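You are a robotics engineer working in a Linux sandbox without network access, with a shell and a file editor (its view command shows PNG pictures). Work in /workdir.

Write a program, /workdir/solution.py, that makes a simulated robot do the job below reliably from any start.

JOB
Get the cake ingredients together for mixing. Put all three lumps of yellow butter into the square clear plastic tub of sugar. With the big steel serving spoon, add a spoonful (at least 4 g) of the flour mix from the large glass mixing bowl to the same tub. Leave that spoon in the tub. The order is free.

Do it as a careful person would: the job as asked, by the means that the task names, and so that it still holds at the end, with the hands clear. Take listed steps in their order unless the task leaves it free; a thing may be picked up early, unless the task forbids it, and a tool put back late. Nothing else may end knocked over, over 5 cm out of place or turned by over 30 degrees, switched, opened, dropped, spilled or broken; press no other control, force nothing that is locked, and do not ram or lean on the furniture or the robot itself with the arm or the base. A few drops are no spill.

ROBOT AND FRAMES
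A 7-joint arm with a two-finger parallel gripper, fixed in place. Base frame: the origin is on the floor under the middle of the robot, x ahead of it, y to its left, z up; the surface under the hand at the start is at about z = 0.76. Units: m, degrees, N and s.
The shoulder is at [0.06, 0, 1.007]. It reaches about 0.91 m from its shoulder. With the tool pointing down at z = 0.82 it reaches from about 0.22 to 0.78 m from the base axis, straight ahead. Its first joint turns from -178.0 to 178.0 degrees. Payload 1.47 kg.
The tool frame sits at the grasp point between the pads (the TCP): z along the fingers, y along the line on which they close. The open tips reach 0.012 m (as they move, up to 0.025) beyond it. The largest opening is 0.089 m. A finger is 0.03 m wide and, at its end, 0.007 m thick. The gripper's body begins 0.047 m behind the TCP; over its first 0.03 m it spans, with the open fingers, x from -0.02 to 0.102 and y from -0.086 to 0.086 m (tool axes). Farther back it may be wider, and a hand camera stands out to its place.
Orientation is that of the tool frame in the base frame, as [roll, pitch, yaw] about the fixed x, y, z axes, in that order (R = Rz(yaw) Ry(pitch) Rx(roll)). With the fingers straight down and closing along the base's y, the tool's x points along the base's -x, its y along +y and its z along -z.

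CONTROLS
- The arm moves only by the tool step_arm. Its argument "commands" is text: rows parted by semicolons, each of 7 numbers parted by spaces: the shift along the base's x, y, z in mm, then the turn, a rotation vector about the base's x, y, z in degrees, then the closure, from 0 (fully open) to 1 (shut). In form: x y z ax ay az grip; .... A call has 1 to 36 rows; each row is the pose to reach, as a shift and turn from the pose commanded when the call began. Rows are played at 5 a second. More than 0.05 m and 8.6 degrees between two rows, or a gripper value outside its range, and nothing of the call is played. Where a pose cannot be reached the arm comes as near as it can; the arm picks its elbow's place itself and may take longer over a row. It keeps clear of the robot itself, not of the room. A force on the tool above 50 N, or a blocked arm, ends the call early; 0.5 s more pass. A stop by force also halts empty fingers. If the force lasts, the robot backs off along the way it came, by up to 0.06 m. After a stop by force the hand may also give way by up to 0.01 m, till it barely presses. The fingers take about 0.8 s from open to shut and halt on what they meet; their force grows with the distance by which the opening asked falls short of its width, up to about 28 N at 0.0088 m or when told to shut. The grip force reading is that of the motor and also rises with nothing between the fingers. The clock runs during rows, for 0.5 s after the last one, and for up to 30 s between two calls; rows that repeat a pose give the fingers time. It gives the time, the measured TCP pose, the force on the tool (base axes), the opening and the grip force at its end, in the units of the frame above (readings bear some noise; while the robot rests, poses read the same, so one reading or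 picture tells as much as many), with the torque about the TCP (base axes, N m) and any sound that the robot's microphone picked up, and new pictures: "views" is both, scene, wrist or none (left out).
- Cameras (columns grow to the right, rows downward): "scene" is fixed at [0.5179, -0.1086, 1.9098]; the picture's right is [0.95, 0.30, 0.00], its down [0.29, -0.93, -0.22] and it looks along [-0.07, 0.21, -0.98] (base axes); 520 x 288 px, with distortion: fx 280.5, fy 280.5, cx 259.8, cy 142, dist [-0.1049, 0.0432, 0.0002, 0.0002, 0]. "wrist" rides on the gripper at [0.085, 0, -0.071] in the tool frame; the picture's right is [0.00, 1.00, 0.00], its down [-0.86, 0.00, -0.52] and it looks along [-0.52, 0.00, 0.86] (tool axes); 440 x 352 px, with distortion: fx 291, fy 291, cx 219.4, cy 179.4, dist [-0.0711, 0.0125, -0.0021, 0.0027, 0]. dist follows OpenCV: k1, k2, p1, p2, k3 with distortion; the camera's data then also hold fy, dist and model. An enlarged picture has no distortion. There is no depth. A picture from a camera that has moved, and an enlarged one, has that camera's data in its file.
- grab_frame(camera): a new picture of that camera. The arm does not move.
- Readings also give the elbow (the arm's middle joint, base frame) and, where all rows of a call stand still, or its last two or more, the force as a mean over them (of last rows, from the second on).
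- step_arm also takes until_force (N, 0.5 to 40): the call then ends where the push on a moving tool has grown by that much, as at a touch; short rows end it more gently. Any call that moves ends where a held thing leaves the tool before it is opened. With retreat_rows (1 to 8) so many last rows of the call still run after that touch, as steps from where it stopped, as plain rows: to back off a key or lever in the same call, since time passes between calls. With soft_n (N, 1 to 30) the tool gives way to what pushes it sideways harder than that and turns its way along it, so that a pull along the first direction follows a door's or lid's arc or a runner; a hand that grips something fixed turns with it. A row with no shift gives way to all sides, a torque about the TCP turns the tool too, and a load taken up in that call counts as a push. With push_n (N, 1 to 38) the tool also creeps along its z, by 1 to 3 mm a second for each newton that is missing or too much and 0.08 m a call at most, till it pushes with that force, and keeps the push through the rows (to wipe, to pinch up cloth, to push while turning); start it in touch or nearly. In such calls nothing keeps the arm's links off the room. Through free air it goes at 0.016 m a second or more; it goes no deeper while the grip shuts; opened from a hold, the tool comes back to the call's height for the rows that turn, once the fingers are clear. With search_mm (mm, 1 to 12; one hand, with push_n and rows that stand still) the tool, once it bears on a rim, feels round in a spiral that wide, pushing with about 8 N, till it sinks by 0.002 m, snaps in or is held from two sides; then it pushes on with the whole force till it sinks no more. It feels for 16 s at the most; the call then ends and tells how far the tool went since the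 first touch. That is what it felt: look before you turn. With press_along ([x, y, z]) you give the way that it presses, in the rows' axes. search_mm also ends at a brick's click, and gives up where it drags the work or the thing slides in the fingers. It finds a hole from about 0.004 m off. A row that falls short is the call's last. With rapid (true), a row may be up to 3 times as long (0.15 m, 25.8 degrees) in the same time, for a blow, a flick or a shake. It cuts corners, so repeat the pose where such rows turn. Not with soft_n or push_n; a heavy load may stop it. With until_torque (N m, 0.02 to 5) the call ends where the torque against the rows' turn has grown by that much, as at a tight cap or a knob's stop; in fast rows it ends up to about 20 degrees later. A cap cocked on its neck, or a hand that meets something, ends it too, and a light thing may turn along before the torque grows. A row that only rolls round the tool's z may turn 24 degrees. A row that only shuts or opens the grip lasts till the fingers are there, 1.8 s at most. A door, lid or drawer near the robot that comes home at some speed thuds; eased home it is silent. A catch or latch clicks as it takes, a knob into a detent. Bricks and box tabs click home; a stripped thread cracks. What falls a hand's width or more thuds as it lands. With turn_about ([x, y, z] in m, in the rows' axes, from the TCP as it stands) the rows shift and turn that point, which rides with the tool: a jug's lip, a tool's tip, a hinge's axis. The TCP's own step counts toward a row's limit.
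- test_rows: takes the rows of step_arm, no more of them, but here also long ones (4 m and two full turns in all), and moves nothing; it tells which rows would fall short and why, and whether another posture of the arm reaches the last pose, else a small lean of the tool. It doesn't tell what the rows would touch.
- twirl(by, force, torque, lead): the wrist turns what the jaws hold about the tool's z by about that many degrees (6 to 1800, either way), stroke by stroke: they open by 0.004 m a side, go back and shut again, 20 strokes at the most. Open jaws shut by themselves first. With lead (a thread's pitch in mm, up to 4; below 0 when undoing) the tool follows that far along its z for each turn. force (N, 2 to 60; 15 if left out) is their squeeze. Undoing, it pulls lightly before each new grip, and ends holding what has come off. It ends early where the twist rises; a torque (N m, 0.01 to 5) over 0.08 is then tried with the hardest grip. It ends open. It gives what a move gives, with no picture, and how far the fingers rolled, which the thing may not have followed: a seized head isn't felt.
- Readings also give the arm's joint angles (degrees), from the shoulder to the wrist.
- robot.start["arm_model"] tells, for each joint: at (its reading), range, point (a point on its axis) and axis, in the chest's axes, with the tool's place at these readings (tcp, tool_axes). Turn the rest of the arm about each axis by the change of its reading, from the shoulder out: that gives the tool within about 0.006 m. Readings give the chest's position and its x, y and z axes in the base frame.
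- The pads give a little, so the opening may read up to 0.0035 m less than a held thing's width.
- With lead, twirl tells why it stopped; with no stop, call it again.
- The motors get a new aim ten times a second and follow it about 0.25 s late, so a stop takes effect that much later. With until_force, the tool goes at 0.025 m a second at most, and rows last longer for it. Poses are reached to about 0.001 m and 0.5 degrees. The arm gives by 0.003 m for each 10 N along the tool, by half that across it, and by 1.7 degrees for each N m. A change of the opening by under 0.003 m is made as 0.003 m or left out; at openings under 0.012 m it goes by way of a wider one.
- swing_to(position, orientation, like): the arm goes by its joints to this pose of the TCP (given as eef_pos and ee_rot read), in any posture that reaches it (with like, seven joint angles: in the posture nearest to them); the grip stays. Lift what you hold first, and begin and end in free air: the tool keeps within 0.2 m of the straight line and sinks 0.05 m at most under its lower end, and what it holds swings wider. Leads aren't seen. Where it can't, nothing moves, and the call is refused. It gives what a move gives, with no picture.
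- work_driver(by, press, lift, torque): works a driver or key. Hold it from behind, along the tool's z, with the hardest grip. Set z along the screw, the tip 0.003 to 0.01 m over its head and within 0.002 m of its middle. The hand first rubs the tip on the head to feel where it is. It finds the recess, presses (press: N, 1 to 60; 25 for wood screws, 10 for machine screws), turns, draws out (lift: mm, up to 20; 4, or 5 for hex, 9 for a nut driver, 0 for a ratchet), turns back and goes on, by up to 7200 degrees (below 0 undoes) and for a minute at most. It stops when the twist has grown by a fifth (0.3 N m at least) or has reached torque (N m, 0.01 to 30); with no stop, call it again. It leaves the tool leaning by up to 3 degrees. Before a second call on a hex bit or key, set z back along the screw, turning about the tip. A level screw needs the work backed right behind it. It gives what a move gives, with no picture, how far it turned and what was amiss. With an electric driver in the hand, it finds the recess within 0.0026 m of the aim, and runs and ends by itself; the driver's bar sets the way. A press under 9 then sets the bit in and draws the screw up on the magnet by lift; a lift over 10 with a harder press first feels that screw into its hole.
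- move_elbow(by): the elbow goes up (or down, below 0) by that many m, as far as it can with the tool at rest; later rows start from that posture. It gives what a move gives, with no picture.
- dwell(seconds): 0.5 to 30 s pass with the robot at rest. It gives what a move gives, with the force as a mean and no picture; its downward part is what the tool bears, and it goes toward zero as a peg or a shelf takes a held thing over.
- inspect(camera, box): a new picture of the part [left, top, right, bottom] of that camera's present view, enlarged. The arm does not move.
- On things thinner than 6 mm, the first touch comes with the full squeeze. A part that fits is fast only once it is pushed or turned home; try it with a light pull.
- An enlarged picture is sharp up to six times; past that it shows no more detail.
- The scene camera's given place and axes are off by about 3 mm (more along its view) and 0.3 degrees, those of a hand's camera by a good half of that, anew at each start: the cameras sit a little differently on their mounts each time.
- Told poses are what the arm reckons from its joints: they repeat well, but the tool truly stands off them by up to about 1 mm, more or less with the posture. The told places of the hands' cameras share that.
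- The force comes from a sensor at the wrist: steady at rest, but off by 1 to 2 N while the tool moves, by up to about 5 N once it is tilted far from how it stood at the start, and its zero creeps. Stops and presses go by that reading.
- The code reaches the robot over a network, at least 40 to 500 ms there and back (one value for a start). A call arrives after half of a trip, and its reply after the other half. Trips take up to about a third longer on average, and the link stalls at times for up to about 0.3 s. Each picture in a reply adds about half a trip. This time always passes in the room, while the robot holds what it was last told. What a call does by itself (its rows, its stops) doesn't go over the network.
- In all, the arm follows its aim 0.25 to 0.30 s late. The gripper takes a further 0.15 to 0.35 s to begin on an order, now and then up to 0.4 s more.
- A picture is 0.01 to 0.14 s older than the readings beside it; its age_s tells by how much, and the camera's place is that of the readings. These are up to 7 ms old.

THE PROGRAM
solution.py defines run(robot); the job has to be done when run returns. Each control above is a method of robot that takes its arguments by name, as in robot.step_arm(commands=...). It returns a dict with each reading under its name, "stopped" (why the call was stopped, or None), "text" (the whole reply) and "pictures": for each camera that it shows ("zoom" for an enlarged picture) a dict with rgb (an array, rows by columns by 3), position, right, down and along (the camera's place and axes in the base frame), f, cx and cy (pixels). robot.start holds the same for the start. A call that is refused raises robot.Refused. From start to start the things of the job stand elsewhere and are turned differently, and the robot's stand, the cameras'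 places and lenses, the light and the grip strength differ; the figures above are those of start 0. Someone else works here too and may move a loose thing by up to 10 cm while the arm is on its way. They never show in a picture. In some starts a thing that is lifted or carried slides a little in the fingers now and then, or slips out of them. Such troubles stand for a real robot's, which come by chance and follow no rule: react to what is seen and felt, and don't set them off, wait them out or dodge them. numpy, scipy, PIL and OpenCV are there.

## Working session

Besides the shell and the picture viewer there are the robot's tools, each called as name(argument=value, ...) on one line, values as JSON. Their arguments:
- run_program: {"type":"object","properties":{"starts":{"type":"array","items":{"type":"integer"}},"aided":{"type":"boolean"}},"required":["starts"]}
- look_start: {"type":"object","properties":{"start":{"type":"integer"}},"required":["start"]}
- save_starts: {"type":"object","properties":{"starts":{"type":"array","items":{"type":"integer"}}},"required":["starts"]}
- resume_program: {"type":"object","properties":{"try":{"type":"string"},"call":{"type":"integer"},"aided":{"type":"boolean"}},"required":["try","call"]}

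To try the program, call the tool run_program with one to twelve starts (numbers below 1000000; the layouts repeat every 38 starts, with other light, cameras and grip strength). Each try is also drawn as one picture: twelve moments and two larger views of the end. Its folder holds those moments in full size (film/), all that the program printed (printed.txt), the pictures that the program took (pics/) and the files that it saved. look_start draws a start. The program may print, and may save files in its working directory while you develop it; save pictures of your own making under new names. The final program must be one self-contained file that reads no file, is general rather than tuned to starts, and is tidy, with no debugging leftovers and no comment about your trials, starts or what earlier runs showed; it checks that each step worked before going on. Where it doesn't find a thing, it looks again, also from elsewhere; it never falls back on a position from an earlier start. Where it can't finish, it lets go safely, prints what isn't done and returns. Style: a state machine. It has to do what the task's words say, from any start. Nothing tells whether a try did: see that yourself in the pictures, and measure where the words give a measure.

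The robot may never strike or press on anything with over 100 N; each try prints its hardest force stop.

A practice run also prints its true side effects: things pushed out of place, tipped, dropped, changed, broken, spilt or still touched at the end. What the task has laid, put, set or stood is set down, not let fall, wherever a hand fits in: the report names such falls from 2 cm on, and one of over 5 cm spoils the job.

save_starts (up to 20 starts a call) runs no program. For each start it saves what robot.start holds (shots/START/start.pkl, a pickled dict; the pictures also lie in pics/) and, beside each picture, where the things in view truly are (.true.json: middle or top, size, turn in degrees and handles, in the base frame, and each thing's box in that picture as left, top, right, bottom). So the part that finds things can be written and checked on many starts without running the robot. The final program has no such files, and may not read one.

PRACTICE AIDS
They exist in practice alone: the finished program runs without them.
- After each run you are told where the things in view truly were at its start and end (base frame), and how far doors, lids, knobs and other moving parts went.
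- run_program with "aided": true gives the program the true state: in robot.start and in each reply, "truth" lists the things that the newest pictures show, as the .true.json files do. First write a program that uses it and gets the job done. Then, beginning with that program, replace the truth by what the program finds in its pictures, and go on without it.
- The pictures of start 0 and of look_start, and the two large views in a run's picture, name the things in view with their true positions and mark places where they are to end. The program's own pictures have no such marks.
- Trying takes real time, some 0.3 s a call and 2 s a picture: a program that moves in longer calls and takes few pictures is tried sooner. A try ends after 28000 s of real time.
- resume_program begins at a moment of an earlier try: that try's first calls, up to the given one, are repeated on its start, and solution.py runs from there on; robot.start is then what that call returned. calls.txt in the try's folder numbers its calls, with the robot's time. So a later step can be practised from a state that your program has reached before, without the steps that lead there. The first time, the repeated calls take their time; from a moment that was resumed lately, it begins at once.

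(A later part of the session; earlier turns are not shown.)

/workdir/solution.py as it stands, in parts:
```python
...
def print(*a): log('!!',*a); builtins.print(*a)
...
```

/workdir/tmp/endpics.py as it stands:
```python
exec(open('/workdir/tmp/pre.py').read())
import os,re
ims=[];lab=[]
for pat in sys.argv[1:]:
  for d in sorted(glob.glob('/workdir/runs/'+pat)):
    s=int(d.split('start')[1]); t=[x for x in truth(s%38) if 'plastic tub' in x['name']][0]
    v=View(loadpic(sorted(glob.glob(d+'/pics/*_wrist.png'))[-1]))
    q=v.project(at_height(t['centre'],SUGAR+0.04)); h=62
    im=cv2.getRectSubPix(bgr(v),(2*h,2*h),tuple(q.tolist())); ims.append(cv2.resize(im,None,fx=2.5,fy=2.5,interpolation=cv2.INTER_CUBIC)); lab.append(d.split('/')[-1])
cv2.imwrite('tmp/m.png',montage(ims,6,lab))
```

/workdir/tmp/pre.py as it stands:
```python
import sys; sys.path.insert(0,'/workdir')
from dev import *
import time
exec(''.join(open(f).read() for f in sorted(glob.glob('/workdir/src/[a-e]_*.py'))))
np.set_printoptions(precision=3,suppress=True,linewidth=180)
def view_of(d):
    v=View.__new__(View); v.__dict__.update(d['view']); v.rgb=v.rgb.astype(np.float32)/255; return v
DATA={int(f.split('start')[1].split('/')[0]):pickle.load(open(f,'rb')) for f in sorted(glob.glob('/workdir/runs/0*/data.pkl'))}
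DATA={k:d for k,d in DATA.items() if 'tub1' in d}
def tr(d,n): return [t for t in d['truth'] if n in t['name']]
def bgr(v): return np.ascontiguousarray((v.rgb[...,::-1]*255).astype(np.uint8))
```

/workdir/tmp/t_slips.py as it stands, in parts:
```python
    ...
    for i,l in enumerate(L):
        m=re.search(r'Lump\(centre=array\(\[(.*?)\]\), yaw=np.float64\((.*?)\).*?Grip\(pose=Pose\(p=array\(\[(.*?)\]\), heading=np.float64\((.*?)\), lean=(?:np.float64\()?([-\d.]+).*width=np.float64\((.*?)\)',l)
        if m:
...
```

```bash
cd /workdir; for r in 075_start31 075_start34 075_start37 075_start14; do echo == $r; sed -n '/STATE scoop/,/STATE leave/p' runs/$r/log.txt | grep -vE "^     T|grab_frame" | sed 's/np.float64//g; s/F\[[^]]*\]//; s/| believed.*//' | cut -c1-150; done; python tmp/endpics.py '075*'
```

```text
== 075_start31
STATE scoop cpu 18.7
  14 step_arm t45.2 p[0.5243, 0.5078, 0.8879] rot[-179.9, 1.3, 51.1]  gap 0.0091 sq 27.9 ask 0.0000 q[41, 54, 15, 50, -12, 79, 1] 
     H [ 4.6 -1.4 21.2] pitch 13 yaw 1 tilt 12 
   -> SpoonHold(pitch=(17.0), station=0.016)
STATE level_spoon cpu 19.0
  16 step_arm t55.1 p[0.5203, 0.4377, 0.9784] rot[-179.8, 15.1, -43.8]  gap 0.0091 sq 27.8 ask 0.0000 q[36, 36, 4, 66, 13, 80, 80] 
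     H [ 4.1 -0.3 20.7] pitch 21 yaw -0 tilt 6 
   -> SpoonHold(pitch=(14.0), station=0.016)
STATE carry_spoon cpu 22.9
  18 step_arm t59.0 p[0.3973, 0.5709, 0.9776] rot[-179.8, 12.2, -43.9]  gap 0.0091 sq 27.9 ask 0.0000 q[52, 39, 6, 61, 9, 78, 98] 
     H [ 3.8  0.7 20.9] pitch 17 yaw -0 tilt 5 
   -> (Tub(centre=array([0.349, 0.609, 0.902]), yaw=(-27.671332346742588)), SpoonHold(pitch=(14.0), station=0.016))
STATE pour cpu 23.7
  20 step_arm t68.7 p[0.3785, 0.6175, 0.9586] rot[179.9, -35.1, 17.3]  gap 0.0091 sq 27.7 ask 0.0000 q[72, 30, -4, 86, -36, 46, 74] 
  21 step_arm t70.4 p[0.3619, 0.6124, 0.9658] rot[179.9, -46.0, 17.3]  gap 0.0091 sq 28.4 ask 0.0000 q[80, 27, -10, 94, -52, 42, 90] 
  22 dwell t72.1 p[0.3619, 0.6125, 0.9658] rot[179.9, -46.1, 17.4]  M[-0.02, -0.03, -0.02] gap 0.0091 sq 28.0 q[80, 27, -10, 94, -52, 42, 90] 
     H [ 4.7 -1.2 20.3] pitch 12 yaw 1 tilt 58 
   -> True
STATE leave_spoon cpu 24.4
== 075_start34
STATE scoop cpu 18.0
  16 step_arm t44.0 p[0.7353, -0.0597, 0.8883] rot[179.9, 0.6, 6.2]  gap 0.0087 sq 27.8 ask 0.0000 q[-4, 48, -1, 59, 0, 74, -11] 
     H [ 4.3  0.5 17.2] pitch 9 yaw -0 tilt 8 
   -> SpoonHold(pitch=(11.5), station=0.016)
STATE level_spoon cpu 18.2
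  18 step_arm t50.7 p[0.6808, -0.0227, 0.9767] rot[-179.9, 9.5, 86.9]  gap 0.0087 sq 27.8 ask 0.0000 q[-7, 32, 13, 73, -16, 78, -80] 
     H [ 5.1  0.2 16.9] pitch 11 yaw -0 tilt 1 
   -> SpoonHold(pitch=(12.5), station=0.016)
STATE carry_spoon cpu 19.4
  20 step_arm t54.7 p[0.6838, 0.2063, 0.9767] rot[179.9, 10.2, 86.8]  gap 0.0087 sq 28.3 ask 0.0000 q[16, 48, 14, 45, -20, 92, -61] 
     H [ 4.5  0.3 17.3] pitch 12 yaw -0 tilt 1 
   -> (Tub(centre=array([0.677, 0.147, 0.902]), yaw=(21.398314998658407)), SpoonHold(pitch=(12.5), station=0.016))
STATE pour cpu 20.1
  22 step_arm t61.7 p[0.6816, 0.1585, 0.9654] rot[-179.7, -47.8, 65.8]  gap 0.0087 sq 27.9 ask 0.0000 q[-32, 26, 43, 104, 40, 38, -90] 
  23 dwell t63.3 p[0.6817, 0.1586, 0.9655] rot[-179.7, -47.8, 65.8]  M[-0.05, 0.06, 0.06] gap 0.0087 sq 27.8 q[-32, 26, 43, 104, 40, 38, -90] 
     H [ 3.8  0.3 16.4] pitch 10 yaw -0 tilt 57 
   -> True
STATE leave_spoon cpu 20.4
== 075_start37
STATE scoop cpu 18.1
  15 step_arm t47.4 p[-0.0103, -0.6862, 0.8881] rot[-179.7, 0.8, -82.6]  gap 0.0088 sq 27.8 ask 0.0000 q[-94, 53, -4, 50, 3, 78, -14] 
     H [ 3.2  0.6 16.3] pitch 12 yaw -0 tilt 11 
   -> SpoonHold(pitch=(12.5), station=0.016)
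STATE level_spoon cpu 18.3
  17 step_arm t54.1 p[-0.0607, -0.6393, 0.9771] rot[-179.8, 10.6, -164.9]  gap 0.0088 sq 27.7 ask 0.0000 q[-98, 47, -15, 47, 20, 93, 56] 
     H [ 2.8  1.2 15.6] pitch 13 yaw -0 tilt 2 
   -> SpoonHold(pitch=(14.0), station=0.016)
STATE carry_spoon cpu 19.4
  19 step_arm t58.3 p[0.1638, -0.647, 0.9775] rot[-179.9, 11.9, -164.9]  gap 0.0088 sq 28.4 ask 0.0000 q[-78, 43, -13, 54, 21, 86, 75] 
     H [ 2.6  0.  16.1] pitch 14 yaw -0 tilt 2 
   -> (Tub(centre=array([ 0.218, -0.637,  0.902]), yaw=(-9.727635116709209)), SpoonHold(pitch=(14.0), station=0.016))
STATE pour cpu 20.0
  21 step_arm t65.8 p[0.2069, -0.6446, 0.9662] rot[-179.9, -46.2, -144.5]  gap 0.0088 sq 27.8 ask 0.0000 q[-39, 36, -35, 85, -30, 57, 94] 
  22 dwell t67.4 p[0.207, -0.6446, 0.966] rot[-179.9, -46.1, -144.5]  M[0.11, 0.08, -0.14] gap 0.0088 sq 27.8 q[-39, 36, -35, 85, -30, 57, 94] 
     H [ 3.8  0.1 16.5] pitch 12 yaw -0 tilt 58 
   -> True
STATE leave_spoon cpu 20.4
== 075_start14
STATE scoop cpu 18.4
  15 step_arm t42.6 p[0.7329, -0.1115, 0.8882] rot[179.6, 1.1, 7.0]  gap 0.0087 sq 25.8 ask 0.0000 q[-9, 50, -1, 55, 0, 75, -16] 
     H [ 4.1  1.7 17.2] pitch 11 yaw 0 tilt 10 
   -> SpoonHold(pitch=(11.0), station=0.016)
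STATE level_spoon cpu 18.7
  17 step_arm t47.9 p[0.6861, -0.0711, 0.9761] rot[-180.0, 9.2, 78.4]  gap 0.0087 sq 25.7 ask 0.0000 q[-10, 34, 11, 68, -16, 80, -76] 
     H [ 4.   0.9 18. ] pitch 14 yaw -0 tilt 5 
   -> SpoonHold(pitch=(13.0), station=0.016)
STATE carry_spoon cpu 19.0
  19 step_arm t52.4 p[0.5493, 0.1884, 0.9776] rot[179.6, 10.9, 78.3]  gap 0.0087 sq 26.2 ask 0.0000 q[8, 16, 20, 95, -14, 77, -47] 
     H [ 3.9  0.7 17.6] pitch 16 yaw -0 tilt 5 
   -> (Tub(centre=array([0.535, 0.127, 0.902]), yaw=(34.73349933606457)), SpoonHold(pitch=(13.5), station=0.016))
STATE pour cpu 19.8
  21 step_arm t58.3 p[0.5376, 0.1396, 0.9661] rot[179.8, -46.2, 79.7]  gap 0.0087 sq 25.6 ask 0.0000 q[-15, 1, 14, 125, 56, 59, -113] 
  22 dwell t59.9 p[0.5376, 0.1397, 0.9661] rot[179.8, -46.2, 79.7]  M[0.09, 0.09, 0.11] gap 0.0087 sq 26.0 q[-15, 1, 14, 125, 56, 59, -113] 
     H [ 4.8  0.6 17.5] pitch 10 yaw -1 tilt 56 
   -> True
STATE leave_spoon cpu 20.0
```

View /workdir/tmp/m.png

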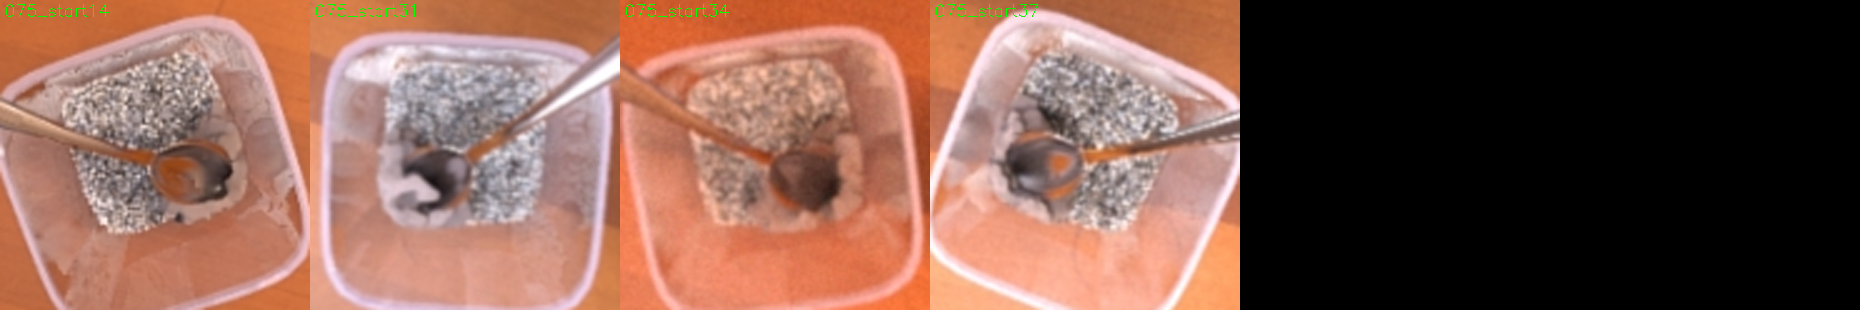

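```bash
cd /workdir; ./build.sh; awk 'length>120 {print FNR}' solution.py; python - <<'E'
import ast,collections,re
src=open('solution.py').read(); t=ast.parse(src)
words=collections.Counter(re.findall(r'[A-Za-z_]\w*',src))
for n in ast.walk(t):
    names=[]
    if isinstance(n,(ast.FunctionDef,ast.ClassDef)): names=[n.name]
    elif isinstance(n,ast.Name) and isinstance(n.ctx,ast.Store): names=[n.id]
    elif isinstance(n,ast.alias): names=[n.asname or n.name]
    elif isinstance(n,ast.Attribute) and isinstance(n.ctx,ast.Store): names=[n.attr]
    for x in names:
        if words[x]<2 and x!='_': print('unused',x)
E
python -m pyflakes solution.py 2>&1 | head; grep -n "open(\|truth\|start [0-9]" solution.py; cp solution.py tmp/final_076.py; sed -n 1,148p src/d_find.py
```

```text
1806 solution.py
python3.13: No module named pyflakes
def likely_places(view, hidden):
    """Places in the scene picture that look like lumps, like the tub and like the bowl, the likeliest first."""
    plan = Plan(np.zeros(2), REACH + 0.1, 0.005)

    def ranked(score, z, spacing, least):
        places = [at_height(plan.points[cell], z) for cell in plan.peaks(score, spacing, least)]
        return [place for place in places if not hidden(place)]

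    rgb = plan.lay(view, view.rgb, TABLE + 0.026)
    yellow, around = np.maximum(yellowness(rgb), 0.08 * glare(rgb)), rings(0.04, 0.048)
    wood = wood_mask(rgb) & (yellow < 0.06)
    wood_around = plan.mean_over(wood, around)
    core = cv2.blur(cv2.erode(rgb[..., 1], disc(1)), (3, 3))
    brighter = core * wood_around / (plan.mean_over(rgb[..., 1] * wood, around) + 0.01)
    lump = cv2.GaussianBlur(yellow, (0, 0), 1.4) - np.maximum(plan.mean_over(yellow, around), 0)
    lump *= ramp(wood_around, 0.2, 0.8) * ramp(brighter, 1.0, 1.5)

    neutral = cooled(view.rgb)
    rgb = plan.lay(view, neutral, TABLE + 0.07)
    cool = ramp(rgb[..., 2] / (rgb[..., 0] + 0.02), 0.3, 0.9) * ramp(rgb[..., 2] / (rgb[..., 0] + 0.02), 1.4, 1.2)
    around = rings(0.1, 0.11)
    tub = plan.mean_over(cool, rings(0.015, 0.03, 0.045)) - plan.mean_over(cool, around)
    tub *= plan.mean_over(wood_mask(rgb), around) * plan.mean_over(greyness(rgb), rings(0.015, 0.03, 0.045))

    rgb = plan.lay(view, neutral, FLOUR)
    flour = greyness(rgb) * (rgb[..., 0] > 0.93 * rgb.max(-1))
    bowl = plan.mean_over(flour, rings(0.02, 0.04, 0.06, 0.075)) ** 2 - plan.mean_over(flour, rings(0.125, 0.14))
    return ranked(lump, TABLE + 0.024, 0.022, 0.03), ranked(tub, TUB_RIM, 0.07, 0.03), ranked(bowl, FLOUR, 0.1, 0.3)


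def find_tub(view, near, radius, screens=()):
    """The tub within the radius of a place, found by the outer edge of its pale rim; None if it is not there.

    The screens are bodies that hide a part of the picture.
    """
    lip, half = TUB_RIM - 0.005, 0.0642
    hidden = cv2.dilate(view.cover(*screens), disc(3))
    rgb = view.smooth()
    blue = np.log(rgb[..., 2] + 0.1)
    coolness = np.log(rgb[..., 2] + 0.1) - np.log(rgb[..., 0] + 0.1)
    coolness += max(-0.72 - wood_median(rgb, coolness, -0.8), 0)

    def share(values, band=0.0015):
        middle = np.array([values[0], values[1], values[3]])
        on, out = (middle + Tub.outline(values[2], half + side * band) for side in (-1, 1))
        brighter = np.tanh((view.sample(blue, on, np.nan) - view.sample(blue, out, np.nan)) / 0.3)
        pale = ramp(np.abs(view.sample(coolness, on) - 0.03), 0.45, 0.25)
        seen = 1 - view.sample(hidden, on)
        return np.mean(np.nan_to_num(brighter * pale) * seen) / max(seen.mean(), 0.55) - ((values[3] - lip) / 0.03) ** 2

    plan = Plan(near, radius + 0.09, 0.002)
    laid, yaws = plan.lay(view, np.clip(blue, -1.2, 0) + np.clip(coolness, -0.6, 0.1), lip), np.arange(0, 90, 6)
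    scores = np.array([plan.mean_over(laid, Tub.outline(yaw, half - 0.003))
                       - plan.mean_over(laid, Tub.outline(yaw, half + 0.003)) for yaw in yaws])
    within = np.linalg.norm((plan.points - near)[..., :2], axis=-1) < radius
    starts = [np.array([*plan.points[cell][:2], yaws[scores[(..., *cell)].argmax()], lip])
              for cell in plan.peaks(scores.max(0) * within, 0.008, 0.0)[:15]]
    if not starts:
        return None
    steps = np.array([0.002, 0.002, 3, 0.003])
    rough, _ = climb(lambda values: share(values, 0.003), max(starts, key=lambda values: share(values, 0.003)), steps)
    values, score = climb(share, rough, steps / 2)
    return Tub(at_height(values, TUB_RIM), wrap(values[2], 90)) if score > 0.42 else None


def is_hollow(view, tub):
    """Whether the rim is paler than what lies within it, as that of a solid thing of this shape is not."""
    blue = np.log(view.smooth()[..., 2] + 0.1)
    rim, within = (view.sample(blue, tub.centre - 0.005 * UP + Tub.outline(tub.yaw, half), np.nan)
                   for half in (0.0627, 0.046))
    return np.nan_to_num(np.tanh((rim - within) / 0.3)).mean() > 0.15


def find_lumps(view):
    """Sightings of everything on the table with a lump's colour, size, shape and smooth face."""
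    rgb, z = view.smooth(0.7), TABLE + 0.024
    coloured, rough = glare(rgb) < 1, edges(rgb)[..., 1]
    yellow = coloured & (yellowness(rgb) > 0.075)
    bright = rgb[..., 1] / wood_median(rgb, rgb[..., 1], 0.35)
    mask = ndimage.binary_fill_holes(ndimage.binary_opening(butter_mask(rgb), disc(1)))
    depth = ndimage.distance_transform_edt(mask)
    labels, _ = ndimage.label(mask)
    found = []
    for label, box in enumerate(ndimage.find_objects(labels), 1):
        blob = labels[box] == label
        corner = np.array([box[1].start, box[0].start])
        place = view.at_level(corner + np.array(blob.shape[::-1]) / 2, z)
        scale = view.f / ((place - view.eye) @ view.axes[:, 2])
        thickest = depth[box][blob].max()
        if not 0.011 < thickest / scale < 0.04:
            continue
        cores, count = ndimage.label(blob & (depth[box] > 0.7 * thickest))
        owner = cores[tuple(ndimage.distance_transform_edt(cores == 0, return_indices=True)[1])]
        for core in range(1, count + 1):
            part = np.pad(blob & (owner == core), 1).astype(np.uint8)
            part = cv2.morphologyEx(part, cv2.MORPH_OPEN, disc(0.4 * thickest))[1:-1, 1:-1] > 0
            pixels = np.argwhere(part)[:, ::-1] + corner
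            if not 0.0007 < len(pixels) / scale**2 < 0.0042:
                continue
            if yellow[box][part].sum() < 0.3 * max(coloured[box][part].sum(), 0.3 * len(pixels)):
                continue
            face = part & (depth[box] > 0.004 * scale)
            if rough[box][face].mean() * scale > 46 or np.median(bright[box][face]) < 0.85:
                continue
            outline = cv2.convexHull(pixels.astype(np.int32))[:, 0]
            if len(pixels) > 0.85 * cv2.contourArea(outline):
                found.append(Sighting(view, outline, view.at_level(pixels.mean(0), z)))
    return found


@dataclass
class Sighting:
    """A lump's outline in one picture."""

    view: View
    outline: np.ndarray
    centre: np.ndarray

    def planes(self):
        """Outward normals of planes through the camera that touch the outline."""
        rays = self.view.rays(self.outline)
        middle = normalised(rays.mean(0))
        first = normalised(np.cross(middle, self.view.axes[:, 1]))
        sideways = toward(np.arange(0, 360, 12))[:, :2] @ np.array([first, np.cross(middle, first)])
        spread = (rays / (rays @ middle)[:, None]) @ sideways.T
        whole = self.view.contains(self.outline[spread.argmax(0)], border=2)
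        return normalised(sideways - np.outer(spread.max(0) + 0.5 / self.view.f, middle))[whole]

    def lump(self):
        """The rounded block on the table that touches these planes; it is taken to be about as tall as long."""
        normals = self.planes()

        def block(values):
            height = 1.08 * max(values[3:])
            return Lump(at_height(values, TABLE + height), 1000 * values[2], (*values[3:], height))

        def misses(values):
            guess = block(values)
            gaps = normals @ (guess.centre - self.view.eye) + guess.extent(normals)
            return 1000 * np.r_[gaps, 0.2 * (values[3:] - 0.021)]

        fits = [least_squares(misses, [*self.centre[:2], yaw / 1000, 0.023, 0.019], loss="soft_l1", x_scale=0.001)
                for yaw in (0, 45, 90, 135)]
        return block(min(fits, key=lambda fit: fit.cost).x)


def find_bowl(view, near, radius):
    """The likeliest middle of the glass bowl's rim within the radius of a place, and how well it fits."""
```

run_program(starts=[286,287,288,289,290,291,292,293,294,295,296,297])

```text
start 286: the program ran to its end; ended at 453 s after 206 calls; force stops 0; side effects: none; picture: runs/076_start286/film.png
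truly, at the start (base frame, m): butter piece middle [0.283, 0.268, 0.784], turned 93.0 degrees; clear plastic tub middle [0.478, 0.186, 0.831], turned -76.0 degrees; butter piece middle [0.422, 0.44, 0.789], turned 33.0 degrees; butter piece middle [0.65, 0.421, 0.782], turned -106.0 degrees; steel serving spoon middle [0.702, -0.01, 0.833], turned -173.0 degrees; large glass mixing bowl middle [0.654, -0.017, 0.813], turned -90.0 degrees
truly, at the end (base frame, m): butter piece middle [0.479, 0.161, 0.791], turned 101.0 degrees; clear plastic tub middle [0.478, 0.186, 0.831], turned -76.0 degrees; butter piece middle [0.485, 0.211, 0.795], turned -131.0 degrees; butter piece middle [0.45, 0.192, 0.81], turned -76.0 degrees; steel serving spoon middle [0.497, 0.217, 0.874], turned -121.0 degrees; large glass mixing bowl middle [0.654, -0.017, 0.813], turned -90.0 degrees; salt mill plunger middle [0.718, 0.4, 0.878], slid to -0.0 (shut 0.0, open 0.016); baking powder lid middle [0.794, 0.052, 0.857], turned -105.0 degrees; steel salt mill middle [0.718, 0.4, 0.812], turned -90.0 degrees
truly, parts that move: salt mill plunger slides from 0 (shut) to 16 (open) mm: -0 at the start, -0 to -0 on the way, -0 at the end
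Done: the butter, a spoonful of flour and the spoon are in the tub.

start 287: the program ran to its end; ended at 483 s after 216 calls; force stops 0; side effects: none; picture: runs/076_start287/film.png
truly, at the start (base frame, m): butter piece middle [0.37, 0.245, 0.784], turned -41.0 degrees; clear plastic tub middle [0.534, 0.093, 0.831], turned 81.0 degrees; butter piece middle [0.622, 0.308, 0.789], turned -146.0 degrees; butter piece middle [0.601, 0.215, 0.782], turned -129.0 degrees; steel serving spoon middle [0.752, -0.11, 0.833], turned -173.0 degrees; large glass mixing bowl middle [0.704, -0.117, 0.813], turned -90.0 degrees
truly, at the end (base frame, m): butter piece middle [0.511, 0.122, 0.801], turned -4.0 degrees; clear plastic tub middle [0.534, 0.093, 0.831], turned 81.0 degrees; butter piece middle [0.551, 0.101, 0.802], turned -58.0 degrees; butter piece middle [0.557, 0.064, 0.797], turned -133.0 degrees; steel serving spoon middle [0.557, 0.11, 0.861], turned -144.0 degrees; large glass mixing bowl middle [0.704, -0.117, 0.813], turned -90.0 degrees; salt mill plunger middle [0.768, 0.301, 0.878], slid to -0.0 (shut 0.0, open 0.016); baking powder lid middle [0.844, -0.048, 0.857], turned -105.0 degrees; steel salt mill middle [0.768, 0.301, 0.812], turned -90.0 degrees
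truly, parts that move: salt mill plunger slides from 0 (shut) to 16 (open) mm: -0 at the start, -0 to -0 on the way, -0 at the end
grip_lump: the lump is no longer where it was seen
Done: the butter, a spoonful of flour and the spoon are in the tub.

start 288: the program ran to its end; ended at 414 s after 201 calls; force stops 0; side effects: none; picture: runs/076_start288/film.png
truly, at the start (base frame, m): butter piece middle [0.673, 0.061, 0.784], turned 131.0 degrees; clear plastic tub middle [0.541, -0.009, 0.831], turned -7.0 degrees; butter piece middle [0.277, 0.234, 0.789], turned 139.0 degrees; butter piece middle [0.707, 0.34, 0.782], turned 120.0 degrees; steel serving spoon middle [0.702, -0.26, 0.833], turned -173.0 degrees; large glass mixing bowl middle [0.654, -0.267, 0.813], turned -90.0 degrees; salt mill plunger middle [0.718, 0.151, 0.878], slid to -0.0 (shut 0.0, open 0.016); small steel whisk middle [0.45, 0.45, 0.783], turned -90.0 degrees
truly, at the end (base frame, m): butter piece middle [0.539, -0.014, 0.788], turned 124.0 degrees; clear plastic tub middle [0.541, -0.009, 0.831], turned -7.0 degrees; butter piece middle [0.564, -0.044, 0.818], turned -62.0 degrees; butter piece middle [0.523, 0.022, 0.802], turned 15.0 degrees; steel serving spoon middle [0.568, 0.011, 0.867], turned -141.0 degrees; large glass mixing bowl middle [0.654, -0.267, 0.813], turned -90.0 degrees; salt mill plunger middle [0.718, 0.151, 0.878], slid to -0.0 (shut 0.0, open 0.016); steel salt mill middle [0.718, 0.151, 0.812], turned -90.0 degrees; baking powder lid middle [0.794, -0.198, 0.857], turned -105.0 degrees; strawberry middle [0.776, 0.06, 0.781], turned 8.0 degrees; strawberry middle [0.797, 0.028, 0.78], turned -134.0 degrees; strawberry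 middle [0.794, 0.078, 0.784], turned 71.0 degrees; strawberry middle [0.78, 0.104, 0.781], turned 33.0 degrees; strawberry middle [0.806, 0.101, 0.797], turned -40.0 degrees; strawberry middle [0.817, 0.014, 0.788], turned -168.0 degrees; strawberry middle [0.814, 0.049, 0.784], turned -62.0 degrees
truly, parts that move: salt mill plunger slides from 0 (shut) to 16 (open) mm: -0 at the start, -0 to -0 on the way, -0 at the end
grip_lump: the held thing slipped
Done: the butter, a spoonful of flour and the spoon are in the tub.

start 289: the program ran to its end; ended at 506 s after 236 calls; force stops 0; side effects: none; picture: runs/076_start289/film.png
truly, at the start (base frame, m): butter piece middle [0.543, 0.556, 0.784], turned -29.0 degrees; clear plastic tub middle [0.584, 0.232, 0.831], turned -60.0 degrees; butter piece middle [0.396, 0.499, 0.789], turned 174.0 degrees; butter piece middle [0.474, 0.513, 0.782], turned 125.0 degrees; steel serving spoon middle [0.702, -0.01, 0.833], turned -173.0 degrees; large glass mixing bowl middle [0.654, -0.017, 0.813], turned -90.0 degrees; salt mill plunger middle [0.718, 0.4, 0.878], slid to -0.0 (shut 0.0, open 0.016)
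truly, at the end (base frame, m): butter piece middle [0.572, 0.235, 0.789], turned -109.0 degrees; clear plastic tub middle [0.585, 0.232, 0.831], turned -60.0 degrees; butter piece middle [0.623, 0.228, 0.803], turned 13.0 degrees; butter piece middle [0.587, 0.258, 0.813], turned -139.0 degrees; steel serving spoon middle [0.593, 0.263, 0.863], turned -104.0 degrees; large glass mixing bowl middle [0.654, -0.017, 0.813], turned -90.0 degrees; salt mill plunger middle [0.718, 0.4, 0.878], slid to -0.0 (shut 0.0, open 0.016); steel salt mill middle [0.718, 0.4, 0.812], turned -90.0 degrees; baking powder lid middle [0.794, 0.052, 0.857], turned -105.0 degrees; strawberry middle [0.776, 0.31, 0.781], turned 8.0 degrees; strawberry middle [0.797, 0.278, 0.78], turned -134.0 degrees; strawberry middle [0.817, 0.264, 0.788], turned -168.0 degrees; strawberry middle [0.794, 0.328, 0.784], turned 71.0 degrees; strawberry middle [0.807, 0.351, 0.797], turned -40.0 degrees; strawberry middle [0.78, 0.354, 0.781], turned 33.0 degrees; strawberry middle [0.827, 0.325, 0.804], turned 44.0 degrees
truly, parts that move: salt mill plunger slides from 0 (shut) to 16 (open) mm: -0 at the start, -0 to -0 on the way, -0 at the end
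grip_lump: the held thing slipped
Done: the butter, a spoonful of flour and the spoon are in the tub.

start 290: the program ran to its end; ended at 452 s after 214 calls; force stops 0; side effects: none; picture: runs/076_start290/film.png
truly, at the start (base frame, m): butter piece middle [0.341, 0.056, 0.784], turned -122.0 degrees; clear plastic tub middle [0.595, 0.137, 0.831], turned 166.0 degrees; butter piece middle [0.467, 0.323, 0.789], turned 178.0 degrees; butter piece middle [0.448, 0.14, 0.782], turned 43.0 degrees; steel serving spoon middle [0.702, -0.11, 0.833], turned -173.0 degrees; large glass mixing bowl middle [0.654, -0.117, 0.813], turned -90.0 degrees
truly, at the end (base frame, m): butter piece middle [0.623, 0.149, 0.802], turned -46.0 degrees; clear plastic tub middle [0.595, 0.137, 0.831], turned 166.0 degrees; butter piece middle [0.596, 0.112, 0.796], turned 140.0 degrees; butter piece middle [0.584, 0.168, 0.794], turned -82.0 degrees; steel serving spoon middle [0.625, 0.155, 0.873], turned -150.0 degrees; large glass mixing bowl middle [0.654, -0.117, 0.813], turned -90.0 degrees; salt mill plunger middle [0.718, 0.3, 0.878], slid to -0.0 (shut 0.0, open 0.016); steel salt mill middle [0.718, 0.3, 0.812], turned -90.0 degrees; baking powder lid middle [0.794, -0.048, 0.857], turned -105.0 degrees; strawberry middle [0.776, 0.21, 0.781], turned 8.0 degrees; strawberry middle [0.797, 0.178, 0.78], turned -134.0 degrees; strawberry middle [0.817, 0.164, 0.788], turned -168.0 degrees; strawberry middle [0.794, 0.228, 0.784], turned 71.0 degrees; strawberry middle [0.807, 0.251, 0.797], turned -40.0 degrees; strawberry middle [0.827, 0.225, 0.804], turned 44.0 degrees; strawberry middle [0.78, 0.254, 0.781], turned 33.0 degrees
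truly, parts that move: salt mill plunger slides from 0 (shut) to 16 (open) mm: -0 at the start, -0 to -0 on the way, -0 at the end
grip_lump: the lump is no longer where it was seen
Done: the butter, a spoonful of flour and the spoon are in the tub.

start 291: the program ran to its end; ended at 545 s after 272 calls; force stops 0; side effects: none; picture: runs/076_start291/film.png
truly, at the start (base frame, m): butter piece middle [0.463, 0.477, 0.784], turned -105.0 degrees; clear plastic tub middle [0.496, 0.142, 0.831], turned 95.0 degrees; butter piece middle [0.354, 0.315, 0.789], turned 144.0 degrees; butter piece middle [0.632, 0.31, 0.782], turned 132.0 degrees; steel serving spoon middle [0.702, -0.06, 0.833], turned -173.0 degrees; large glass mixing bowl middle [0.654, -0.067, 0.813], turned -90.0 degrees
truly, at the end (base frame, m): butter piece middle [0.523, 0.122, 0.789], turned -90.0 degrees; clear plastic tub middle [0.496, 0.142, 0.831], turned 95.0 degrees; butter piece middle [0.478, 0.119, 0.818], turned 43.0 degrees; butter piece middle [0.475, 0.163, 0.788], turned 149.0 degrees; steel serving spoon middle [0.531, 0.182, 0.891], turned -134.0 degrees; large glass mixing bowl middle [0.654, -0.067, 0.813], turned -90.0 degrees; salt mill plunger middle [0.718, 0.35, 0.878], slid to -0.0 (shut 0.0, open 0.016); baking powder lid middle [0.794, 0.002, 0.857], turned -105.0 degrees; steel salt mill middle [0.718, 0.35, 0.812], turned -90.0 degrees; strawberry middle [0.776, 0.26, 0.781], turned 8.0 degrees
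truly, parts that move: salt mill plunger slides from 0 (shut) to 16 (open) mm: -0 at the start, -0 to -0 on the way, -0 at the end
grip_lump: the held thing slipped
carry_lump: the held thing slipped
Done: the butter, a spoonful of flour and the spoon are in the tub.

start 292: the program ran to its end; ended at 472 s after 256 calls; force stops 0; side effects: none; picture: runs/076_start292/film.png
truly, at the start (base frame, m): butter piece middle [0.393, 0.075, 0.784], turned -79.0 degrees; clear plastic tub middle [0.597, 0.206, 0.831], turned -175.0 degrees; butter piece middle [0.499, 0.364, 0.789], turned 76.0 degrees; butter piece middle [0.588, 0.524, 0.782], turned 70.0 degrees; steel serving spoon middle [0.702, -0.06, 0.833], turned -173.0 degrees; large glass mixing bowl middle [0.654, -0.067, 0.813], turned -90.0 degrees; salt mill plunger middle [0.718, 0.35, 0.878], slid to -0.0 (shut 0.0, open 0.016)
truly, at the end (base frame, m): butter piece middle [0.623, 0.225, 0.801], turned -89.0 degrees; clear plastic tub middle [0.597, 0.206, 0.831], turned -175.0 degrees; butter piece middle [0.579, 0.19, 0.792], turned 72.0 degrees; butter piece middle [0.626, 0.183, 0.798], turned 105.0 degrees; steel serving spoon middle [0.624, 0.185, 0.87], turned 139.0 degrees; large glass mixing bowl middle [0.654, -0.067, 0.813], turned -90.0 degrees; salt mill plunger middle [0.718, 0.35, 0.878], slid to -0.0 (shut 0.0, open 0.016); steel salt mill middle [0.718, 0.35, 0.812], turned -90.0 degrees; strawberry middle [0.776, 0.26, 0.781], turned 8.0 degrees; baking powder lid middle [0.794, 0.002, 0.857], turned -105.0 degrees; strawberry middle [0.797, 0.228, 0.78], turned -134.0 degrees; strawberry middle [0.794, 0.278, 0.784], turned 71.0 degrees; strawberry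 middle [0.807, 0.301, 0.797], turned -40.0 degrees; strawberry middle [0.78, 0.304, 0.781], turned 33.0 degrees; strawberry middle [0.817, 0.214, 0.788], turned -168.0 degrees; strawberry middle [0.827, 0.275, 0.804], turned 44.0 degrees
truly, parts that move: salt mill plunger slides from 0 (shut) to 16 (open) mm: -0 at the start, -0 to -0 on the way, -0 at the end; kitchen scale tare button slides from 0 (shut) to 2 (open) mm: -0 at the start, -0 to -0 on the way, -0 at the end
carry_lump: the held thing slipped
Done: the butter, a spoonful of flour and the spoon are in the tub.

start 293: the program ran to its end; ended at 381 s after 189 calls; force stops 0; side effects: none; picture: runs/076_start293/film.png
truly, at the start (base frame, m): butter piece middle [0.552, 0.388, 0.784], turned 87.0 degrees; clear plastic tub middle [0.427, 0.113, 0.831], turned 1.0 degrees; butter piece middle [0.515, 0.445, 0.789], turned 100.0 degrees; butter piece middle [0.429, 0.486, 0.782], turned -180.0 degrees; steel serving spoon middle [0.702, -0.06, 0.833], turned -173.0 degrees; large glass mixing bowl middle [0.654, -0.067, 0.813], turned -90.0 degrees; salt mill plunger middle [0.718, 0.35, 0.878], slid to -0.0 (shut 0.0, open 0.016); steel salt mill middle [0.718, 0.35, 0.812], turned -90.0 degrees
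truly, at the end (base frame, m): butter piece middle [0.41, 0.143, 0.801], turned -48.0 degrees; clear plastic tub middle [0.427, 0.113, 0.831], turned 1.0 degrees; butter piece middle [0.439, 0.106, 0.787], turned 124.0 degrees; butter piece middle [0.448, 0.088, 0.817], turned -168.0 degrees; steel serving spoon middle [0.45, 0.137, 0.868], turned -134.0 degrees; large glass mixing bowl middle [0.654, -0.067, 0.813], turned -90.0 degrees; salt mill plunger middle [0.718, 0.35, 0.878], slid to -0.0 (shut 0.0, open 0.016)
truly, parts that move: salt mill plunger slides from 0 (shut) to 16 (open) mm: -0 at the start, -0 to -0 on the way, -0 at the end
grip_lump: the held thing slipped
Done: the butter, a spoonful of flour and the spoon are in the tub.

start 294: the program ran to its end; ended at 448 s after 189 calls; force stops 0; side effects: none; picture: runs/076_start294/film.png
truly, at the start (base frame, m): butter piece middle [0.45, 0.432, 0.784], turned -29.0 degrees; clear plastic tub middle [0.603, 0.242, 0.831], turned -165.0 degrees; butter piece middle [0.544, 0.56, 0.789], turned 76.0 degrees; butter piece middle [0.628, 0.484, 0.782], turned -174.0 degrees; steel serving spoon middle [0.702, -0.01, 0.833], turned -173.0 degrees; large glass mixing bowl middle [0.654, -0.017, 0.813], turned -90.0 degrees
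truly, at the end (base frame, m): butter piece middle [0.59, 0.215, 0.806], turned -61.0 degrees; clear plastic tub middle [0.603, 0.242, 0.831], turned -165.0 degrees; butter piece middle [0.617, 0.236, 0.786], turned 65.0 degrees; butter piece middle [0.626, 0.231, 0.826], turned -120.0 degrees; steel serving spoon middle [0.63, 0.225, 0.863], turned 149.0 degrees; large glass mixing bowl middle [0.654, -0.017, 0.813], turned -90.0 degrees; salt mill plunger middle [0.718, 0.401, 0.878], slid to -0.0 (shut 0.0, open 0.016); steel salt mill middle [0.718, 0.401, 0.812], turned -90.0 degrees; baking powder lid middle [0.794, 0.052, 0.857], turned -105.0 degrees; strawberry middle [0.776, 0.31, 0.781], turned 8.0 degrees; strawberry middle [0.797, 0.278, 0.78], turned -134.0 degrees; strawberry middle [0.817, 0.264, 0.788], turned -168.0 degrees; strawberry middle [0.794, 0.328, 0.784], turned 71.0 degrees; strawberry middle [0.806, 0.351, 0.797], turned -40.0 degrees; strawberry middle [0.827, 0.325, 0.804], turned 44.0 degrees; strawberry middle [0.814, 0.299, 0.784], turned -62.0 degrees
truly, parts that move: salt mill plunger slides from 0 (shut) to 16 (open) mm: -0 at the start, -0 to -0 on the way, -0 at the end
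Done: the butter, a spoonful of flour and the spoon are in the tub.

start 295: the program ran to its end; ended at 461 s after 216 calls; force stops 0; side effects: whisk was pushed out of place; picture: runs/076_start295/film.png
truly, at the start (base frame, m): butter piece middle [0.268, 0.248, 0.784], turned 29.0 degrees; clear plastic tub middle [0.553, 0.233, 0.831], turned 62.0 degrees; butter piece middle [0.509, 0.6, 0.789], turned 172.0 degrees; butter piece middle [0.557, 0.476, 0.782], turned 151.0 degrees; steel serving spoon middle [0.702, -0.01, 0.833], turned -173.0 degrees; large glass mixing bowl middle [0.654, -0.017, 0.813], turned -90.0 degrees
truly, at the end (base frame, m): butter piece middle [0.546, 0.226, 0.789], turned -90.0 degrees; clear plastic tub middle [0.553, 0.235, 0.831], turned 61.0 degrees; butter piece middle [0.582, 0.244, 0.817], turned -135.0 degrees; butter piece middle [0.525, 0.227, 0.817], turned 93.0 degrees; steel serving spoon middle [0.567, 0.206, 0.873], turned 110.0 degrees; large glass mixing bowl middle [0.654, -0.017, 0.813], turned -90.0 degrees; salt mill plunger middle [0.718, 0.4, 0.878], slid to -0.0 (shut 0.0, open 0.016); steel salt mill middle [0.718, 0.4, 0.812], turned -90.0 degrees; baking powder lid middle [0.794, 0.052, 0.857], turned -105.0 degrees; strawberry middle [0.776, 0.31, 0.781], turned 8.0 degrees; strawberry middle [0.797, 0.278, 0.78], turned -134.0 degrees; strawberry middle [0.794, 0.328, 0.784], turned 71.0 degrees; strawberry middle [0.817, 0.264, 0.788], turned -168.0 degrees; strawberry middle [0.78, 0.354, 0.781], turned 33.0 degrees; strawberry middle [0.807, 0.351, 0.797], turned -40.0 degrees; strawberry middle [0.814, 0.299, 0.784], turned -62.0 degrees
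truly, parts that move: salt mill plunger slides from 0 (shut) to 16 (open) mm: -0 at the start, -0 to -0 on the way, -0 at the end
grip_lump: something was in the hand's way
Done: the butter, a spoonful of flour and the spoon are in the tub.

start 296: the program ran to its end; ended at 588 s after 294 calls; force stops 0; side effects: none; picture: runs/076_start296/film.png
truly, at the start (base frame, m): butter piece middle [0.541, 0.214, 0.784], turned 78.0 degrees; clear plastic tub middle [0.49, 0.051, 0.831], turned 60.0 degrees; butter piece middle [0.656, 0.136, 0.789], turned 166.0 degrees; butter piece middle [0.569, 0.456, 0.782], turned 163.0 degrees; steel serving spoon middle [0.752, -0.11, 0.833], turned -173.0 degrees; large glass mixing bowl middle [0.704, -0.117, 0.813], turned -90.0 degrees
truly, at the end (base frame, m): butter piece middle [0.467, 0.056, 0.798], turned 99.0 degrees; clear plastic tub middle [0.49, 0.051, 0.831], turned 60.0 degrees; butter piece middle [0.497, 0.026, 0.798], turned 100.0 degrees; butter piece middle [0.506, 0.069, 0.795], turned 101.0 degrees; steel serving spoon middle [0.499, 0.014, 0.874], turned 102.0 degrees; large glass mixing bowl middle [0.704, -0.117, 0.813], turned -90.0 degrees; salt mill plunger middle [0.768, 0.301, 0.878], slid to -0.0 (shut 0.0, open 0.016); baking powder lid middle [0.844, -0.048, 0.857], turned -105.0 degrees
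truly, parts that move: salt mill plunger slides from 0 (shut) to 16 (open) mm: -0 at the start, -0 to -0 on the way, -0 at the end
grip_lump: the lump is no longer where it was seen
grip_lump: the lump is no longer where it was seen
carry_lump: the held thing slipped
Done: the butter, a spoonful of flour and the spoon are in the tub.

start 297: the program ran to its end; ended at 411 s after 197 calls; force stops 0; side effects: none; picture: runs/076_start297/film.png
truly, at the start (base frame, m): butter piece middle [0.123, 0.603, 0.784], turned 51.0 degrees; clear plastic tub middle [0.345, 0.61, 0.831], turned -29.0 degrees; butter piece middle [0.016, 0.876, 0.789], turned -89.0 degrees; butter piece middle [0.076, 0.556, 0.782], turned -152.0 degrees; steel serving spoon middle [0.539, 0.525, 0.833], turned -128.0 degrees; large glass mixing bowl middle [0.51, 0.486, 0.813], turned -45.0 degrees
truly, at the end (base frame, m): butter piece middle [0.355, 0.572, 0.796], turned 16.0 degrees; clear plastic tub middle [0.344, 0.609, 0.831], turned -28.0 degrees; butter piece middle [0.315, 0.617, 0.792], turned 179.0 degrees; butter piece middle [0.363, 0.622, 0.796], turned -88.0 degrees; steel serving spoon middle [0.386, 0.62, 0.885], turned -164.0 degrees; large glass mixing bowl middle [0.51, 0.486, 0.813], turned -45.0 degrees; baking powder lid middle [0.56, 0.634, 0.857], turned -60.0 degrees; salt mill plunger middle [0.259, 0.826, 0.878], slid to -0.0 (shut 0.0, open 0.016); white baking powder tub middle [0.56, 0.634, 0.81], turned -60.0 degrees; steel salt mill middle [0.259, 0.826, 0.812], turned -45.0 degrees; gold butter wrapper middle [0.493, 0.707, 0.788], turned -67.0 degrees; strawberry middle [0.426, 0.8, 0.788], turned -123.0 degrees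; strawberry middle [0.364, 0.803, 0.781], turned 53.0 degrees; strawberry middle [0.402, 0.795, 0.78], turned -89.0 degrees; strawberry middle [0.43, 0.84, 0.804], turned -63.0 degrees; strawberry middle [0.399, 0.823, 0.784], turned -17.0 degrees
truly, parts that move: salt mill plunger slides from 0 (shut) to 16 (open) mm: -0 at the start, -0 to -0 on the way, -0 at the end; kitchen scale tare button slides from 0 (shut) to 2 (open) mm: -0 at the start, -0 to -0 on the way, -0 at the end
pour: the arm did not reach its pose (it fell short)
Done: the butter, a spoonful of flour and the spoon are in the tub.
```

```bash
cd /workdir; python tmp/endpics.py '076*'; cp tmp/m.png tmp/m_end.png; ls runs/076_start295/pics | grep png | tr '\n' ' '; echo; ls runs/076_start295/film; awk '{print $1,$2,$4}' runs/076_start295/calls.txt | tr '\n' ';' | sed 's/step_arm/s/g; s/grab_frame/G/g' | cut -c1-3000
```

```text
000_scene.png 000_wrist.png 004_scene.png 005_zoom.png 006_zoom.png 007_zoom.png 013_wrist.png 015_wrist.png 019_wrist.png 021_wrist.png 025_wrist.png 027_wrist.png 032_wrist.png 041_scene.png 042_zoom.png 043_zoom.png 048_wrist.png 051_wrist.png 054_wrist.png 057_wrist.png 060_wrist.png 062_wrist.png 068_wrist.png 070_wrist.png 099_wrist.png 105_wrist.png 109_scene.png 110_zoom.png 111_zoom.png 116_wrist.png 118_wrist.png 121_wrist.png 123_wrist.png 127_wrist.png 129_wrist.png 133_wrist.png 136_wrist.png 158_wrist.png 164_wrist.png 167_scene.png 168_zoom.png 169_zoom.png 170_zoom.png 171_zoom.png 172_zoom.png 176_wrist.png 179_wrist.png 182_wrist.png 184_wrist.png 187_wrist.png 189_wrist.png 193_wrist.png 195_wrist.png 213_wrist.png 218_wrist.png 222_scene.png 223_zoom.png 226_wrist.png 228_wrist.png 230_wrist.png 236_wrist.png 238_wrist.png 240_wrist.png 244_wrist.png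 252_wrist.png 
00_0s.png
01_25s.png
02_59s.png
03_79s.png
04_104s.png
05_139s.png
06_175s.png
07_214s.png
08_264s.png
09_311s.png
10_390s.png
11_461s.png
1 8.1 s;2 10.4 swing_to;3 10.6 G;4 11.9 inspect;5 12.9 inspect;6 17.9 inspect;7 25.3 s;8 27.0 swing_to;9 28.0 s;10 28.2 G;11 30.1 s;12 30.2 G;13 32.2 s;14 33.2 s;15 33.4 G;16 35.5 s;17 35.7 G;18 37.4 s;19 38.4 s;20 38.6 G;21 40.6 s;22 40.8 G;23 49.6 s;24 58.6 s;25 58.9 G;26 62.0 s;27 66.5 s;28 68.3 dwell;29 70.0 s;30 77.2 s;31 78.8 swing_to;32 79.0 G;33 80.2 inspect;34 81.3 inspect;35 87.6 s;36 89.4 swing_to;37 90.8 s;38 91.0 G;39 93.0 s;40 93.2 G;41 95.0 s;42 96.0 s;43 96.2 G;44 98.3 s;45 98.5 G;46 100.2 s;47 101.2 s;48 101.4 G;49 103.4 s;50 103.7 G;51 114.0 s;52 123.2 s;53 123.4 G;54 126.6 s;55 126.8 G;56 128.3 s;57 130.1 s;58 131.8 s;59 133.5 s;60 135.2 s;61 136.9 s;62 138.7 s;63 140.4 s;64 142.1 s;65 143.8 s;66 145.5 s;67 147.2 s;68 148.9 s;69 150.6 s;70 152.3 s;71 154.1 s;72 155.9 s;73 157.7 s;74 159.3 s;75 161.7 s;76 163.4 s;77 165.4 s;78 172.1 s;79 172.4 G;80 175.0 s;81 179.2 s;82 180.6 s;83 183.6 s;84 183.8 G;85 189.1 s;86 191.3 swing_to;87 191.5 G;88 192.7 inspect;89 193.7 inspect;90 200.1 s;91 201.9 swing_to;92 204.0 s;93 204.2 G;94 206.7 s;95 206.8 G;96 208.8 s;97 209.7 s;98 209.9 G;99 211.9 s;100 212.1 G;101 213.8 s;102 214.7 s;103 214.9 G;104 216.9 s;105 217.2 G;106 225.2 s;107 234.2 s;108 234.4 G;109 237.8 s;110 238.0 G;111 239.7 s;112 241.4 s;113 243.2 s;114 244.9 s;115 246.6 s;116 248.8 s;117 250.5 s;118 252.2 s;119 253.9 s;120 255.7 s;121 257.3 s;122 259.1 s;123 260.8 s;124 262.5 s;125 264.2 s;126 266.4 s;127 268.2 s;128 270.1 s;129 275.4 s;130 275.6 G;131 278.1 s;132 282.3 s;133 283.6 s;134 286.6 s;135 286.8 G;136 292.1 s;137 293.9 swing_to;138 294.1 G;139 295.1 inspect;140 295.9 inspect;141 296.4 inspect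;142 296.8 inspect;143 297.2 inspect;144 304.7 s;145 306.4 swing_to;146 308.2 s;147 308.4 G;148 310.7 s;149 310.9 G;150 313.0 s;151 314.0 s;152 314.2 G;153 316.2 s;154 316.4 G;155 318.1 s;156 319.1 s;157 319.3 G;158 321.4 s;159 321.6 G;160 330.4 s;161 340.1 s;162 340.3 G;163 343.6 s;164 343.8 G;165 345.2 s;166 346.8 s;167 348.6 s;168 350.2 s;169 352.0 s;170 353.8 s;171 355.5 s;172 357.2 s;173 358.9 s;174 360.4 s;175 362.2 s;176 364.3 s;177 366.1 s;178 368.0 s;179 373.4 s;180 373.6 G;181 376.2 s;182 380.4 s;183 381.8 s;184 384.8 s;185 384.9 G;186 390.3 s;187 392.3 swing_to;188 392.5 G;189 393.6 inspect;190 398.4 s;191 399.9 swing_to;192 400.1 G;193 405.8 s;194 405.9 G;195 408.1 s;196 408.3 G;197 416.1 s;198 419.1 s;199 420.9 s;200 424.6 s;201 424.8 G;202 430.5 s;203 430.8 G;204 435.0 s;205 435.2 G;206 441.0 s;207 442.7 dwell;208 442.9 G;209 445.6 s;210 449.1 s;211 450.5 s;212 451.8 s;213 454.0 s;214 456.6 s;215 460.9 s;216 461.1 G;
```

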